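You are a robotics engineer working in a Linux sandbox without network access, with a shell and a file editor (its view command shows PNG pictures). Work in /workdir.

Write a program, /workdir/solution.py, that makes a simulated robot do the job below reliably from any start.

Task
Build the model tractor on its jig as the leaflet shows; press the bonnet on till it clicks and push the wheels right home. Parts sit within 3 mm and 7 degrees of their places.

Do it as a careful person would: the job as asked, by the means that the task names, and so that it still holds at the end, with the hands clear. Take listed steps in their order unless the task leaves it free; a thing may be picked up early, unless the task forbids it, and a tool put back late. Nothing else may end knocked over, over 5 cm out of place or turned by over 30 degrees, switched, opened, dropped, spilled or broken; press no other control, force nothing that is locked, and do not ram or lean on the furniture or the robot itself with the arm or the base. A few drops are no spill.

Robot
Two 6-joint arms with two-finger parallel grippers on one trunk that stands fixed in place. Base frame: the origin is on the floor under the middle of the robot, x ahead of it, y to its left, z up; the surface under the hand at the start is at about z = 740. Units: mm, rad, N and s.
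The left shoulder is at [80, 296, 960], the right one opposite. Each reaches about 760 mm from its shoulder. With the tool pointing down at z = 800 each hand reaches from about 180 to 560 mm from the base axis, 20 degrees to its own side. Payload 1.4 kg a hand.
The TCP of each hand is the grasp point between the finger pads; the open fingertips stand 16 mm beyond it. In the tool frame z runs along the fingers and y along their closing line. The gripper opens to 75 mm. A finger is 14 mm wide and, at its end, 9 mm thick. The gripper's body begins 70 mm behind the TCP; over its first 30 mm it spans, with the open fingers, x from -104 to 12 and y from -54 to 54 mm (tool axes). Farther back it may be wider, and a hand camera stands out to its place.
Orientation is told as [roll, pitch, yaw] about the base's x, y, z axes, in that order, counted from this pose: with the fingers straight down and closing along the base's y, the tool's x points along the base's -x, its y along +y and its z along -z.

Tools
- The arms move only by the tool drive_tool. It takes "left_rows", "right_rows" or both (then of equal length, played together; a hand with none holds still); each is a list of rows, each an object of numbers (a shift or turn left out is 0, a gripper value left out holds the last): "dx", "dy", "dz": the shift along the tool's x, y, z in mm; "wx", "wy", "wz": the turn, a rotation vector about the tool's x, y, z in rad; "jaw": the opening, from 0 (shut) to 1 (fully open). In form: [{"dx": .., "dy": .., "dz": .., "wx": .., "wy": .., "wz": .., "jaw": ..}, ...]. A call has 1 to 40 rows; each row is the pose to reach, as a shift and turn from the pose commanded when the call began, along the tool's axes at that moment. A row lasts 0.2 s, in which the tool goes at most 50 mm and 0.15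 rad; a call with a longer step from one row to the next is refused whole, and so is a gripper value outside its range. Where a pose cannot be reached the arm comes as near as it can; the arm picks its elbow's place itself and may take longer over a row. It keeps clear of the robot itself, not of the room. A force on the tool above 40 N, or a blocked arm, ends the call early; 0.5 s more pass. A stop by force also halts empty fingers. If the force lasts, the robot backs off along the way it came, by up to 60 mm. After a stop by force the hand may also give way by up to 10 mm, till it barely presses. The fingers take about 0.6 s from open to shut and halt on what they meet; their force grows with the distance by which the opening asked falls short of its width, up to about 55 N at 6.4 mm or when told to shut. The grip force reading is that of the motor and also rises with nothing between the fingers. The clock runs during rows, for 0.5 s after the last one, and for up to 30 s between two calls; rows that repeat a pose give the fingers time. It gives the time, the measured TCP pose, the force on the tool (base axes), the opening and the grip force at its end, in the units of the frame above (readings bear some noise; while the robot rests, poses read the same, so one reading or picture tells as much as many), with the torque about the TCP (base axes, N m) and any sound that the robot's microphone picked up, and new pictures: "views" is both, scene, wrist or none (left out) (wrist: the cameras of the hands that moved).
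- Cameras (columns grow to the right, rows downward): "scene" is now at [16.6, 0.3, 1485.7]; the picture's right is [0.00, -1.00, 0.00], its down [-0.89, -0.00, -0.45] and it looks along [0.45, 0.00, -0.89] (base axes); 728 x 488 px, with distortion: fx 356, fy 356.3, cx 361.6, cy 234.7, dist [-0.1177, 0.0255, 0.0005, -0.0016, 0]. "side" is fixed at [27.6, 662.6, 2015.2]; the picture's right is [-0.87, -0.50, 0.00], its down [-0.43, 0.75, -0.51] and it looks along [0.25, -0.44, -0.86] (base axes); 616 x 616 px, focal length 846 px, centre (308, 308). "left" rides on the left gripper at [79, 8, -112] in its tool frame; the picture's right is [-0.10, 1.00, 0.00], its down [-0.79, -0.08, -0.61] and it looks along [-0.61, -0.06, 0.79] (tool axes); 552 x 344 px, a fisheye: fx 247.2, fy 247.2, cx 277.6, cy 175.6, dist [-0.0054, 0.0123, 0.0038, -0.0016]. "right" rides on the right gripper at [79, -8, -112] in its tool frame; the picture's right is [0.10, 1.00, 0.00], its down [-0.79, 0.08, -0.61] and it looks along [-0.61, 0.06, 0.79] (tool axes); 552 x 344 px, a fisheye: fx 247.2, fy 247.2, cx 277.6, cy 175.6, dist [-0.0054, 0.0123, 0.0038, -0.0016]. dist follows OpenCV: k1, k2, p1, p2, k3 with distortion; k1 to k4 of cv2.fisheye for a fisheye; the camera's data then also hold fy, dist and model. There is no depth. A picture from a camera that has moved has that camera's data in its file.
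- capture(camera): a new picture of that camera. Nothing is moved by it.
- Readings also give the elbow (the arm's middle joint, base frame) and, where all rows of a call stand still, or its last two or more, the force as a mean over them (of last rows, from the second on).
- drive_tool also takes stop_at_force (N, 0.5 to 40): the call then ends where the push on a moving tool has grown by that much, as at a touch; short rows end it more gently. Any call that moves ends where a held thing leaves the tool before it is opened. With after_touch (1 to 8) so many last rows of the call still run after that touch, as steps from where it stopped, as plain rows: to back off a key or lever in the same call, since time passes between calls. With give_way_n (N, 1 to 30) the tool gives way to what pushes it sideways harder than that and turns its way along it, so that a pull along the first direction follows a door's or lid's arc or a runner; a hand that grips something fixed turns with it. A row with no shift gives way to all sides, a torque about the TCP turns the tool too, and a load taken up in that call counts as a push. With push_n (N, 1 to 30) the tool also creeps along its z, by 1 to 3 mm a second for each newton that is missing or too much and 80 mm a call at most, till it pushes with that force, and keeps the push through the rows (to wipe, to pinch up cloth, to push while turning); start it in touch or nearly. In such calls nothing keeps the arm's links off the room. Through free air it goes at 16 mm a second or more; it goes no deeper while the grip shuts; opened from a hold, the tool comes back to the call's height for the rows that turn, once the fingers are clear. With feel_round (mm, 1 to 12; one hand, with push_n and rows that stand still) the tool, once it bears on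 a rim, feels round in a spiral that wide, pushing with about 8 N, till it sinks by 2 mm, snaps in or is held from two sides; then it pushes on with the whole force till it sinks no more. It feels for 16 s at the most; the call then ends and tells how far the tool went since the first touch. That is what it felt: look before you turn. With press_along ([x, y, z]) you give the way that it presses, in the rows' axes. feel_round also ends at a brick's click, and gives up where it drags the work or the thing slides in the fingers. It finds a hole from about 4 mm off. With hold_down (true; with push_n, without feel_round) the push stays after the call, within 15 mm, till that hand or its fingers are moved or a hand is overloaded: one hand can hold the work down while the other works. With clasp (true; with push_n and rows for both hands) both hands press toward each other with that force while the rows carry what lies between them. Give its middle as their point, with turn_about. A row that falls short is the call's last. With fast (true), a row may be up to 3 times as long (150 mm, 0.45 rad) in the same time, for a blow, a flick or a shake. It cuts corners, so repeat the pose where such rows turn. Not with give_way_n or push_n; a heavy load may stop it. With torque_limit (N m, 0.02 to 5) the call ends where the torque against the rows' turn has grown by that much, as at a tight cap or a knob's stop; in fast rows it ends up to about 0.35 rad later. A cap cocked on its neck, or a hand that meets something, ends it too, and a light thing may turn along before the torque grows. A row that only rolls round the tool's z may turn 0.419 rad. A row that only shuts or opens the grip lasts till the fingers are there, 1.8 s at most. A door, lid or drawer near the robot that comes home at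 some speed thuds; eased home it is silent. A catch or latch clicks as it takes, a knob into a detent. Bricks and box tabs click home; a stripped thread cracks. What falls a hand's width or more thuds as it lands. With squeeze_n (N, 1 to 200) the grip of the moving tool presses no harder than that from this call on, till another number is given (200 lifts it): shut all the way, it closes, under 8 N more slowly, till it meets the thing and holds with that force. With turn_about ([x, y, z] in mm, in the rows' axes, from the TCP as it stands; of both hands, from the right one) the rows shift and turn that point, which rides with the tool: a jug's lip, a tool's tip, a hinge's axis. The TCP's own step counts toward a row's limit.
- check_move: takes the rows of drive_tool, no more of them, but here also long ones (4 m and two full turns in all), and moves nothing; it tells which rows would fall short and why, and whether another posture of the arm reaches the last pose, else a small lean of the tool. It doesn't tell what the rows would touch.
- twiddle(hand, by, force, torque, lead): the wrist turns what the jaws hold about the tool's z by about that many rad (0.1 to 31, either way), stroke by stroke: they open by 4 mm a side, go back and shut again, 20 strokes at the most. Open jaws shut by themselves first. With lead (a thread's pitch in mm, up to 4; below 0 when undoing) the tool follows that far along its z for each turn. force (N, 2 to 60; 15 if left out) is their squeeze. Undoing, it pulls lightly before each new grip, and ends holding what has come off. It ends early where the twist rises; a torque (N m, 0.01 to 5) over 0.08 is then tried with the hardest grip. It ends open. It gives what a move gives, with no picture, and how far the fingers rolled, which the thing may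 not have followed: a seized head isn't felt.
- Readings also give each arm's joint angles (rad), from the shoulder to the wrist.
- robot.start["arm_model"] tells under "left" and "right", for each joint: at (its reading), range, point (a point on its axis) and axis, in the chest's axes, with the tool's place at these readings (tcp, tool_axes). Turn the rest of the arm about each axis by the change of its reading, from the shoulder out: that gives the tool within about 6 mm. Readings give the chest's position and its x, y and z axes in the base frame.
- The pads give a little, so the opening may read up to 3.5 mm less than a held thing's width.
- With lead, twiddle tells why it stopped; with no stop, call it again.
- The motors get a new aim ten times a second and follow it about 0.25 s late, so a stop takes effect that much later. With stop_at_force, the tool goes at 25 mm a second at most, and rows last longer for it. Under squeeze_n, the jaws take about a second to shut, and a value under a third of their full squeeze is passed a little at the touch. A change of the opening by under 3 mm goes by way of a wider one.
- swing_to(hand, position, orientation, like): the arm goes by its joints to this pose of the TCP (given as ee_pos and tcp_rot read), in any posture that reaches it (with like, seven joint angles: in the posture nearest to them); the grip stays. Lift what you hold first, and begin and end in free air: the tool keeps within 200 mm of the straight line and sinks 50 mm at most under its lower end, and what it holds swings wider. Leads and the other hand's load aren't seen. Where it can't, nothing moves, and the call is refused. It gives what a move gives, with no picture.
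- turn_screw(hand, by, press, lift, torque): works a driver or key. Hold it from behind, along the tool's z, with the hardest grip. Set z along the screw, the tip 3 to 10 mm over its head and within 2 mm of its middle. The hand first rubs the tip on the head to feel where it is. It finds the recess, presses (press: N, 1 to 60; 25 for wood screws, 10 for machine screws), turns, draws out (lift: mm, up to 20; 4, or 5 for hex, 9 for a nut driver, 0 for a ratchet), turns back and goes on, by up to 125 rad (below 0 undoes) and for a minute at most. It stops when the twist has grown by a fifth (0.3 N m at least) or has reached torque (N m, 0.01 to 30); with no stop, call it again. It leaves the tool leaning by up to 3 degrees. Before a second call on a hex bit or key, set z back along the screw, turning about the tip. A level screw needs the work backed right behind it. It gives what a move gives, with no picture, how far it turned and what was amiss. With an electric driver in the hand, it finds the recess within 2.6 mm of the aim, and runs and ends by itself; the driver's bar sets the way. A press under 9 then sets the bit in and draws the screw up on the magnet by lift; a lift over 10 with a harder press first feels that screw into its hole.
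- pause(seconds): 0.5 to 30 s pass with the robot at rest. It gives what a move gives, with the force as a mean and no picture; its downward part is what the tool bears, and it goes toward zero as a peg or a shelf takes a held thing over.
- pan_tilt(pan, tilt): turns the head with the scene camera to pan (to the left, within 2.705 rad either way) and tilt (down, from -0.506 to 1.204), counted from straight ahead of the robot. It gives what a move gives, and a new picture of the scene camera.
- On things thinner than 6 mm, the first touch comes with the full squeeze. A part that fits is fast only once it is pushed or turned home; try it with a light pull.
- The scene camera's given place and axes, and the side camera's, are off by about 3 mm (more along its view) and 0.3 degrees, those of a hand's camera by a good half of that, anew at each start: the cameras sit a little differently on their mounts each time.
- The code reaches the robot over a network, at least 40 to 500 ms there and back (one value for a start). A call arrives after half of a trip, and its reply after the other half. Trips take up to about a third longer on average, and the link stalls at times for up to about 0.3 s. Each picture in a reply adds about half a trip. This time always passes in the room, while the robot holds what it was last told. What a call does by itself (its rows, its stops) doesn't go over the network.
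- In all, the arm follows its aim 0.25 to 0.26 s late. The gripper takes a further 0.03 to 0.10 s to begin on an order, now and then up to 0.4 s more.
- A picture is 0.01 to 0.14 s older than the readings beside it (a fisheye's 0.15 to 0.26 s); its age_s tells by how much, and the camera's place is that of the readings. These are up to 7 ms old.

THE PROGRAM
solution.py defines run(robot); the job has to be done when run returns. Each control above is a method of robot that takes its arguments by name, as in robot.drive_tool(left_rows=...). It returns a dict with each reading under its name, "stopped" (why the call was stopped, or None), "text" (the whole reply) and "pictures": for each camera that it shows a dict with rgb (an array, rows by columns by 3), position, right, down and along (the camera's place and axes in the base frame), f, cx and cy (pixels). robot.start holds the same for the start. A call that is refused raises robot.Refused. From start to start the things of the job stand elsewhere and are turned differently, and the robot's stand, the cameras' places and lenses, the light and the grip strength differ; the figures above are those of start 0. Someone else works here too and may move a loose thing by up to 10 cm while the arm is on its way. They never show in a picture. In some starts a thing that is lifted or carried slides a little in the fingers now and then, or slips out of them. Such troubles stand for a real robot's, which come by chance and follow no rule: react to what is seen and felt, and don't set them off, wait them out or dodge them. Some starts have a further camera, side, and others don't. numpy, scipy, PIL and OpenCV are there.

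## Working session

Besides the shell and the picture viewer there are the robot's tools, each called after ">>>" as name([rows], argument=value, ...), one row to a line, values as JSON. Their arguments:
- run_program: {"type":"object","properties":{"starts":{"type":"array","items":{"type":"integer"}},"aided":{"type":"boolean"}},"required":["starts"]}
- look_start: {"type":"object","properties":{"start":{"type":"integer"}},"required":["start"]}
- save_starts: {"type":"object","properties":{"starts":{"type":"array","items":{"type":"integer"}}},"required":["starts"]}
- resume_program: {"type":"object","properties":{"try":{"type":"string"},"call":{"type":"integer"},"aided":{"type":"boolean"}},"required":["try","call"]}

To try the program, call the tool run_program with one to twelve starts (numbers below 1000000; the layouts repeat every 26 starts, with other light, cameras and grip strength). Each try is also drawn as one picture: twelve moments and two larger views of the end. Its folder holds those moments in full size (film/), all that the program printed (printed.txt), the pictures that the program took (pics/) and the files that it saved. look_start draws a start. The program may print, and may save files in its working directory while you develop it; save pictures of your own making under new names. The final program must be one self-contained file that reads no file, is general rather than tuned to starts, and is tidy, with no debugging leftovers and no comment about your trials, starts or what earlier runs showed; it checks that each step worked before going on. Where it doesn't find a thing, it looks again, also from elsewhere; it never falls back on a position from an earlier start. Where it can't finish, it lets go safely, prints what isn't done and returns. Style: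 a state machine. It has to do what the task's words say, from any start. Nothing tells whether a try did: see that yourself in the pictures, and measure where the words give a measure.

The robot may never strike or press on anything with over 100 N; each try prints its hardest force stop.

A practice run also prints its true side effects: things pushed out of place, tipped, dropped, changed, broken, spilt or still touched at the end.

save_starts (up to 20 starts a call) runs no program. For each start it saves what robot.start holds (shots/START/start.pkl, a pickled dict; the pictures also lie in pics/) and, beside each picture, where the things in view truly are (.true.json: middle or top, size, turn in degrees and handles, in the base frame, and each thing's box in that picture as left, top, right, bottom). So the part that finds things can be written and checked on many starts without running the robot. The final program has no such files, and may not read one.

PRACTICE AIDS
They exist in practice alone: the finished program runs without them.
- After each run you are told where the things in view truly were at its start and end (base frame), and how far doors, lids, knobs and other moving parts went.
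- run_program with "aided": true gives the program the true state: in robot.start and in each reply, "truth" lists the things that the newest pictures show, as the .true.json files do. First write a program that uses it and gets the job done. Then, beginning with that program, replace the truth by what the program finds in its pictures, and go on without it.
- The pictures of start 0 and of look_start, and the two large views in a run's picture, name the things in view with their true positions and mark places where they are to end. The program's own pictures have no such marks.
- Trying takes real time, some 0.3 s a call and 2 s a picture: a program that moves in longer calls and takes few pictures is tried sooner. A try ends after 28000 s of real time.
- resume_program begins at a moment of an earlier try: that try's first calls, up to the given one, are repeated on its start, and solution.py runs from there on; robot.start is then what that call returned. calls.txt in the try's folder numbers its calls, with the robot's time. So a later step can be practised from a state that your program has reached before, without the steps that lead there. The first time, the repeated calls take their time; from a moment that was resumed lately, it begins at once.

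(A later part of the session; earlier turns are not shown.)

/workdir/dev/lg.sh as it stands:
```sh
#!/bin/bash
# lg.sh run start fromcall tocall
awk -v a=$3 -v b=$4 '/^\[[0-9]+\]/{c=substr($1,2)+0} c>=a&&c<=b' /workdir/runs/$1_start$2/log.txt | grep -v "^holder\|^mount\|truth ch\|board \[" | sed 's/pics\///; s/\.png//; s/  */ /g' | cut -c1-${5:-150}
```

```bash
cd /workdir; bash dev/lg.sh 034 120 415 560 165; bash dev/lg.sh 034 124 158 185 165; grep "seating" runs/034_start124/log.txt | tail -12 | cut -c1-100
```

```text
[420] hand_over mudguard, right
 grip (0.3 -0.1 0.2|0.3 -0.2 -0.9) [78. 76.8 74.3 78. ] 106 466_left
 refit (2.7 -0.2 -0.4|0.7 -0.8 -0.2) 0.82 119 469_right
 reach [-1. -0. 1.8] [-0.1 -0. -0.2]
 reach [-0.7 -1.2 -0.8] [-0.1 0.1 0.5]
 width 63.4 of 63.8 (-1.0 0.2 0.7|0.3 -0.2 0.3)
 grip (0.7 0.2 -1.0|0.1 0.8 -0.0) [71. 70.7 15.6 71. ] 131 479_right
 plan 0.1 insert/right
[435] insert mudguard, right
 grip (-1.1 0.0 0.8|-0.0 0.2 -0.0) [71.9 72.3 72.8 72.1] 164 487_left
[443] enter mudguard, right
 hover [2.0 -2.3 17.8|-0.1 -0.8 -0.3] 0.71 0.58 bias [ 1.6 -2.2 3.1] [-0.1 -0.5 -0.5] (0.4 -0.1 -0.0|-0.0 -0.0 0.0) 2
 leaning 0.55 0.58 (-0.5 0.0 0.5|0.1 1.5 0.2)
 peck [-0. 0. 0.] -0.0 [ 0. -2.4 -0. ] [0.1 -2.4 10.0|0.0 -0.8 -0.5] 0.41 0.55 495_left
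 leaning 0.47 0.58 (-2.3 -0.1 0.8|0.0 3.8 0.3)
 peck [-0. 0. 0.] 0.1 [ 1.2 -0.1 -0. ] [1.3 -0.1 10.1|0.3 -0.0 -0.1] 0.40 0.47 499_left
 leaning 0.28 0.55 (-9.5 0.1 4.1|-0.1 13.1 0.5)
 wiggle 0.7 [-0.3 -0.1 0.1] 0.44 0.55 (-9.5 0.1 4.1|-0.1 13.1 0.5)
 leaning 0.28 0.58 (-9.7 -0.0 4.0|-0.1 12.5 0.3)
 peck [-0. 0. 0.] 0.7 [-0.3 -0.2 0.1] [2.0 -0.2 10.5|0.4 -12.4 -0.2] 0.43 0.58 508_left
 leaning 0.29 0.58 (-9.9 0.1 3.9|-0.1 12.4 0.1)
 peck [0.2 0.1 0. ] 1.3 [-0.3 2. 0.1] [2.1 2.0 11.1|0.4 -12.3 0.2] 0.44 0.58 512_left
 leaning 0.30 0.58 (-10.3 0.4 4.0|-0.2 12.4 0.4)
 peck [0.2 0.1 0. ] 1.2 [-0. -0.6 0. ] [2.4 -0.5 11.0|0.0 -12.8 -0.1] 0.45 0.58 516_left
 leaning 0.31 0.59 (-10.5 0.5 4.0|-0.2 12.7 0.4)
 peck [ 0. 0.4 -0. ] 1.6 [-0.3 1.6 0.1] [2.2 1.7 11.4|0.5 -12.9 -0.1] 0.44 0.59 520_left
 leaning 0.30 0.58 (-11.3 0.5 4.7|-0.2 14.0 0.5)
 peck [ 0.2 0.4 -0. ] 1.1 [ 0.2 -1. -0. ] [2.9 -1.0 10.7|0.2 -14.5 -0.7] 0.43 0.58 524_left
 leaning 0.29 0.58 (-11.4 0.4 4.5|-0.2 13.8 0.6)
 peck [ 0.2 0.4 -0. ] 1.4 [ 0.1 0.4 -0. ] [2.8 0.5 11.0|0.4 -14.2 -0.7] 0.45 0.58 528_left
 leaning 0.16 0.42 (-12.9 0.3 5.4|-0.3 19.8 0.4)
 peck [-0.7 0.3 -0. ] 11.5 [-1.4 0.4 0.5] [5.9 0.5 20.8|0.3 -22.7 -0.9] 0.41 0.42 532_left
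 leaning 0.21 0.30 (-12.3 -0.1 4.2|0.1 16.0 0.5)
!! enter: the chassis is not where it was
[491] recover mudguard, right
 grip (-0.3 -0.3 -2.0|0.3 0.2 -0.2) [41. 40.2 39.2 38.9] 193 542_left
 finds (0.6 3.4 -1.8|10.4 -0.6 1.1) 0.68 192 2 542_left
 plan 2.5 insert/right
[502] insert mudguard, right
 leaning 0.27 0.39 (-13.8 0.0 4.9|-0.6 13.4 0.7)
 grip (0.9 0.6 0.9|0.2 -0.5 0.2) [69.7 69.5 69.9 69.7] 164 554_left
[508] enter mudguard, right
!! enter: the right hand is at the end of its reach
[508] recover mudguard, right
 grip (-0.8 -0.4 -0.3|0.0 1.1 -0.3) [68.7 68. 68.8 68.3] 206 560_left
 plan 4.9 insert/right
 plan 4.9 insert/right
[519] insert mudguard, right
 leaning 0.20 0.28 (-12.4 0.1 4.7|-0.2 14.6 0.9)
!! insert: the chassis is not where it was
[525] recover mudguard, right
 grip (1.1 0.3 -0.2|-0.1 -1.3 0.1) [52.5 52.4 52.6 52.6] 191 575_left
 plan 7.7 insert/right
 plan 7.7 insert/right
[534] insert mudguard, right
 leaning 0.21 0.27 (-12.0 0.1 4.8|-0.1 14.4 0.5)
!! insert: the chassis is not where it was
[540] recover mudguard, right
 grip (-0.4 0.1 0.6|0.3 0.4 -0.1) [68.8 68.6 68.9 68.8] 194 590_left
 plan 10.2 insert/right
 plan 10.1 hand_over/right hand_over/left insert/right
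[549] hand_over mudguard, right
 grip (-0.2 0.6 0.1|-0.3 1.1 -0.2) [67.8 67.3 14.8 67.9] 127 600_right
 refit (-0.9 -0.1 -1.4|-0.1 0.3 0.1) 0.69 84 603_left
 reach [-0.5 -0.4 2.9] [-0.2 0.4 0.1]
 reach [ 0.3 0.4 -0.4] [-0.4 -0.2 -0.1]
 width 3.2 of 3.6 (0.5 -0.3 0.3|0.2 -0.1 -0.1)
 grip (-0.0 -0.6 -0.3|0.5 0.1 -0.2) [63.6 63.9 54.8 63.6] 67 612_left
 plan 6.8 hand_over/left insert/right
[162] take bonnet
 refit (0.1 0.2 -0.0|0.5 0.1 0.2) 0.75 182 194_left
 reach [1. 1.3 0.1] [ 0.2 -0.2 0.2]
 >> 168 stops so far: 1, the hardest at 40 N | stopped in row 1 (left hand): the force on the tool passed its limit at 40 N (the readings are from after the stop); t
!! take: the left hand was stopped in row 1 (left hand): the force on the tool passed its limit at 40 N (the readings are from after the stop); the commanded pose is
[168] recover bonnet
 >> 170 stops so far: 1, the hardest at 40 N
[172] choose bonnet
changed bonnet
[175] examine bonnet
 identify bonnet bonnet q0.89 e0.69 (-18.9 267.4 -0.1|-0.1 -0.2 9.0)
 plan 0.1 take/left insert/left
[181] take bonnet
 refit (0.2 0.3 -0.3|-1.1 0.0 -0.3) 0.70 186 215_left
 reach [ 3.3 -0.2 -0.6] [-0.1 -0.4 -0.2]
 reach [-2.1 -0.7 -0.7] [0.2 0.2 0.1]
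 reach [-0.6 0.3 -0.2] [-0.2 -0.2 0. ]
 width 35.8 of 36.2 (0.4 -0.1 -0.3|-0.3 -0.2 0.1)
 grip (0.0 2.0 0.4|-0.8 -0.0 -0.1) [55.5 53.4 51.6 55.5] 185 226_left
 plan 0.1 insert/left
  seating rear wheel, right [0.2 0.3 -0.1|-0.1 -0.1 -0.0] 0.70 178 pics/711_left.png
  seating rear wheel, left [0.1 -0.3 -0.3|-0.7 -0.3 -0.2] 0.84 45 pics/756_left.png
  seating rear wheel, left [-0.0 -0.1 -0.5|-0.5 -0.2 0.2] 0.71 355 pics/765_left.png
  seating rear wheel, right [-0.4 -0.0 -0.1|-0.0 -1.3 0.5] 0.50 181 pics/765_left.png
  seating bonnet [0.1 -0.2 -0.1|-0.1 -0.5 -0.6] 0.66 407 pics/765_left.png
  seating front wheel, right [1.4 -0.1 -0.2|1.0 -0.2 -1.2] 0.73 47 pics/765_left.png
  seating front wheel, left [-0.6 -0.3 -0.2|0.6 -0.4 1.1] 0.73 250 pics/765_left.png
  seating mudguard, left [0.4 0.5 0.9|0.5 -4.6 0.4] 0.72 260 pics/765_left.png
  seating mudguard, right [0.5 0.0 0.2|-0.1 3.4 0.7] 0.66 207 pics/765_left.png
  seating seat [0.5 0.7 0.5|-0.4 -1.2 -0.1] 0.59 287 pics/765_left.png
  seating steering wheel [0.1 -0.0 0.7|0.2 1.4 -0.0] 0.53 586 pics/765_left.png
  seating exhaust [0.1 0.2 0.3|0.1 2.6 -0.1] 0.53 178 pics/765_left.png
```

```bash
cd /workdir; cat src/55_world.py | sed -n 1,104p; grep -n "class Shape" -A62 src/40_shape.py; grep -h "truth chassis" runs/03[234]_start*/log.txt | awk '{print $NF}' | sort -n | uniq -c | tr '\n' ';'; grep -c "truth chassis.* \(1[0-9]\|[5-9]\)$" runs/03[234]_start*/log.txt | grep -v ":0"
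```

```text
# ----------------------------------------------------------------------------------------------
# The things of the job, and the room that they leave to the arms
# ----------------------------------------------------------------------------------------------
class Thing:
    """A part: at a place of its own, or held by a hand (then grip is its pose in the tool's frame)."""

    def __init__(self, kind, place=None):
        self.kind, self.shape, self.place = kind, SHAPES[kind], place
        self.hand = self.grip = self.first_grip = self.width = self.slot = self.overview = None
        self.examined = False

    @property
    def pose(self):
        return self.hand.tool @ self.grip if self.hand else self.place

    @property
    def body(self):
        return self.shape, self.pose

    @property
    def middle(self):
        return apply(self.pose, self.shape.middle)

    def hold(self, hand, grip, width):
        self.hand, self.grip, self.first_grip, self.width, self.overview = hand, grip, grip, width, None

    def drop(self):
        print(f'the {self.kind} has left the {self.hand.side} hand')
        self.place, self.hand, self.examined = self.pose, None, False

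    def forget(self):
        self.place = self.hand = self.grip = self.slot = None
        self.examined = False


def ground_distance(pts):
    return np.minimum(pts[..., 2] - TABLE_Z, np.maximum(beyond_mat(pts) - 2, pts[..., 2]))


def furniture_distance(pts):
    """From the leaflet, which stands behind the board, and from the wall."""
    x, y, z = np.moveaxis(pts, -1, 0)
    return np.minimum(np.maximum(np.maximum(217 + 0.344 * z - 0.94 * x, np.abs(y) - 212), z - 255), y - SIDE_WALL)


def trunk_distance(pts):
    """From the robot's own deck and the stands of its arms, for points in the base frame."""
    beyond = np.abs(pts) - (160, 420, 870)
    deck = size(np.maximum(beyond, 0)) + np.minimum(beyond.max(-1), 0)
    return np.minimum(deck, np.maximum(np.hypot(pts[..., 0] - 60, np.abs(pts[..., 1]) - 300) - 70, pts[..., 2] - 1000))


class Obstacles:
    """Bodies at rest, to be kept clear of."""

    def __init__(self, bodies):
        self.shapes = [shape for shape, _ in bodies]
        self.inverses = inv(np.array([T for _, T in bodies]))
        self.middles = np.array([apply(T, shape.middle) for shape, T in bodies])
        self.lo, self.hi, self.radii = (np.array([getattr(shape, key) for shape in self.shapes])[:, None]
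                                        for key in ('lo', 'hi', 'radius'))

    def distance(self, moving, limit=FIELD_RANGE, rough=False):
        """The least distance, up to a limit, for each pose of the moving bodies; rough: of corners only."""
        least = np.full(len(moving[0][1]), limit)
        for shape, poses in moving:
            middles = apply(self.inverses, apply(poses, shape.middle))
            near = size(np.maximum(np.maximum(self.lo - middles, middles - self.hi), 0)) < shape.radius + limit
            if near.any():
                near &= shape.outside(apply(inv(poses), self.middles)).T < self.radii + limit
            for i in np.nonzero(near.any(1))[0]:
                other, close = self.shapes[i], np.nonzero(near[i] & (least > -2))[0]
                ours, theirs = (shape.corners, other.corners) if rough else (shape.skin, other.skin)
                for first in range(0, len(close), 200):
                    some = close[first:first + 200]
                    there = self.inverses[i] @ poses[some]
                    least[some] = np.minimum.reduce([least[some], other.nearness(there, ours, limit),
                                                     shape.nearness(inv(there), theirs, limit)])
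        return least


def hand_bodies(tools, opening, finger=FINGER_HULL, palm=PALM_HULL):
    return [(finger, T) for T in finger_poses(tools, opening)] + [(palm, tools)]


def corners(bodies):
    return np.concatenate([apply(T, shape.corners) for shape, T in bodies], -2)


def outline_points(bodies):
    return np.concatenate([apply(T, shape.sparse_skin) for shape, T in bodies], -2)


class Berth:
    """The robot keeps its arms much farther apart than their size asks; so distances from an arm count for less."""

    SCALE = 0.37

    def __init__(self, bodies):
        self.tree = KDTree(np.vstack([apply(T, shape.skin) for shape, T in bodies]))

    def distance(self, moving):
        far = FIELD_RANGE / self.SCALE
        return self.tree.query(outline_points(moving), eps=0.1, distance_upper_bound=far)[0].min(-1) * self.SCALE
46:class Shape:
47-    def __init__(self, solids, spacing=1.6):
48-        self.solids, self.spacing = solids, spacing
49-        self.paints = [paint for _, paint in solids]
50-        self.verts = np.vstack([v for v, _ in solids])
51-        self.lo, self.hi = self.verts.min(0), self.verts.max(0)
52-        self.middle = (self.lo + self.hi) / 2
53-        self.radius = np.linalg.norm(self.verts - self.middle, axis=1).max()
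54-        planes, self.creases, self.faces, first = [], [], [], 0
55-        for i, (v, _) in enumerate(solids):
56-            hull = ConvexHull(v)
57-            same = np.abs(hull.equations[:, None] - hull.equations).max(-1) < 1e-4
58-            face = same.argmax(1)
59-            planes.append(hull.equations[np.unique(face)])
60-            for t, others in enumerate(hull.neighbors):
61-                for o in others[(others > t) & (face[others] != face[t])]:
62-                    a, b = np.intersect1d(hull.simplices[t], hull.simplices[o]) + first
63-                    self.creases.append((a, b, hull.equations[t, :3], hull.equations[o, :3], i))
64-            for f in np.unique(face):
65-                n, ring = hull.equations[f, :3], np.unique(hull.simplices[face == f])
66-                d = v[ring] - v[ring].mean(0)
67-                self.faces.append((ring[np.argsort(angle_about(n, d[0], d))] + first, n, i))
68-            first += len(v)
69-        self.starts = np.cumsum([0] + [len(p) for p in planes[:-1]])
70-        self.planes = np.vstack(planes).astype(np.float32)
71-
72-    def depths(self, pts):
73-        """How far each point lies outside each solid."""
74-        return np.maximum.reduceat(self.planes[:, :3] @ pts.T.astype(np.float32) + self.planes[:, 3:], self.starts).T
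75-
76-    def hits(self, eye, dirs):
77-        """For rays from one point: the multiple of each direction at which it enters the shape, and the solid."""
78-        reach, solid = np.full(len(dirs), np.inf), np.zeros(len(dirs), int)
79-        u = unit(dirs)
80-        off = self.middle - eye
81-        close = np.nonzero(off @ off - (u @ off) ** 2 < self.radius ** 2)[0]
82-        out = (self.planes[:, :3] @ eye + self.planes[:, 3]).astype(np.float32)[:, None]
83-        for i in range(0, len(close), 1500):
84-            some = close[i:i + 1500]
85-            rate = self.planes[:, :3] @ dirs[some].T.astype(np.float32)
86-            rate[np.abs(rate) < 1e-9] = 1e-9
87-            t = -out / rate
88-            enter = np.maximum.reduceat(np.where(rate < 0, t, -np.inf), self.starts)
89-            leave = np.minimum.reduceat(np.where(rate > 0, t, np.inf), self.starts)
90-            enter[(enter > leave) | (enter < 0)] = np.inf
91-            reach[some], solid[some] = enter.min(0), enter.argmin(0)
92-        return reach, solid
93-
94-    def paints_met(self, eye, dirs):
95-        reach, solid = self.hits(eye, dirs)
96-        return np.where(np.isfinite(reach), np.array(self.paints)[solid], '')
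97-
98-    @cached_property
99-    def edges(self):
100-        """Points on the edges that can show: place, direction, the two faces' normals, sharpness and solid."""
101-        rows = []
102-        for a, b, n1, n2, i in self.creases:
103-            count = max(1, round(size(self.verts[a] - self.verts[b]) / self.spacing))
104-            rows += [(a, b, i, (k + 0.5) / count, *n1, *n2) for k in range(count)]
105-        rows = np.array(rows)
106-        (a, b, solid), share, n1, n2 = rows[:, :3].T.astype(int), rows[:, 3:4], rows[:, 4:7], rows[:, 7:]
107-        p = self.verts[a] * (1 - share) + self.verts[b] * share
108-        kind = np.unique(self.paints, return_inverse=True)[1]
    301 0;      7 12;      5 13;runs/032_start3/log.txt:5
runs/032_start6/log.txt:2
runs/033_start11/log.txt:5
```

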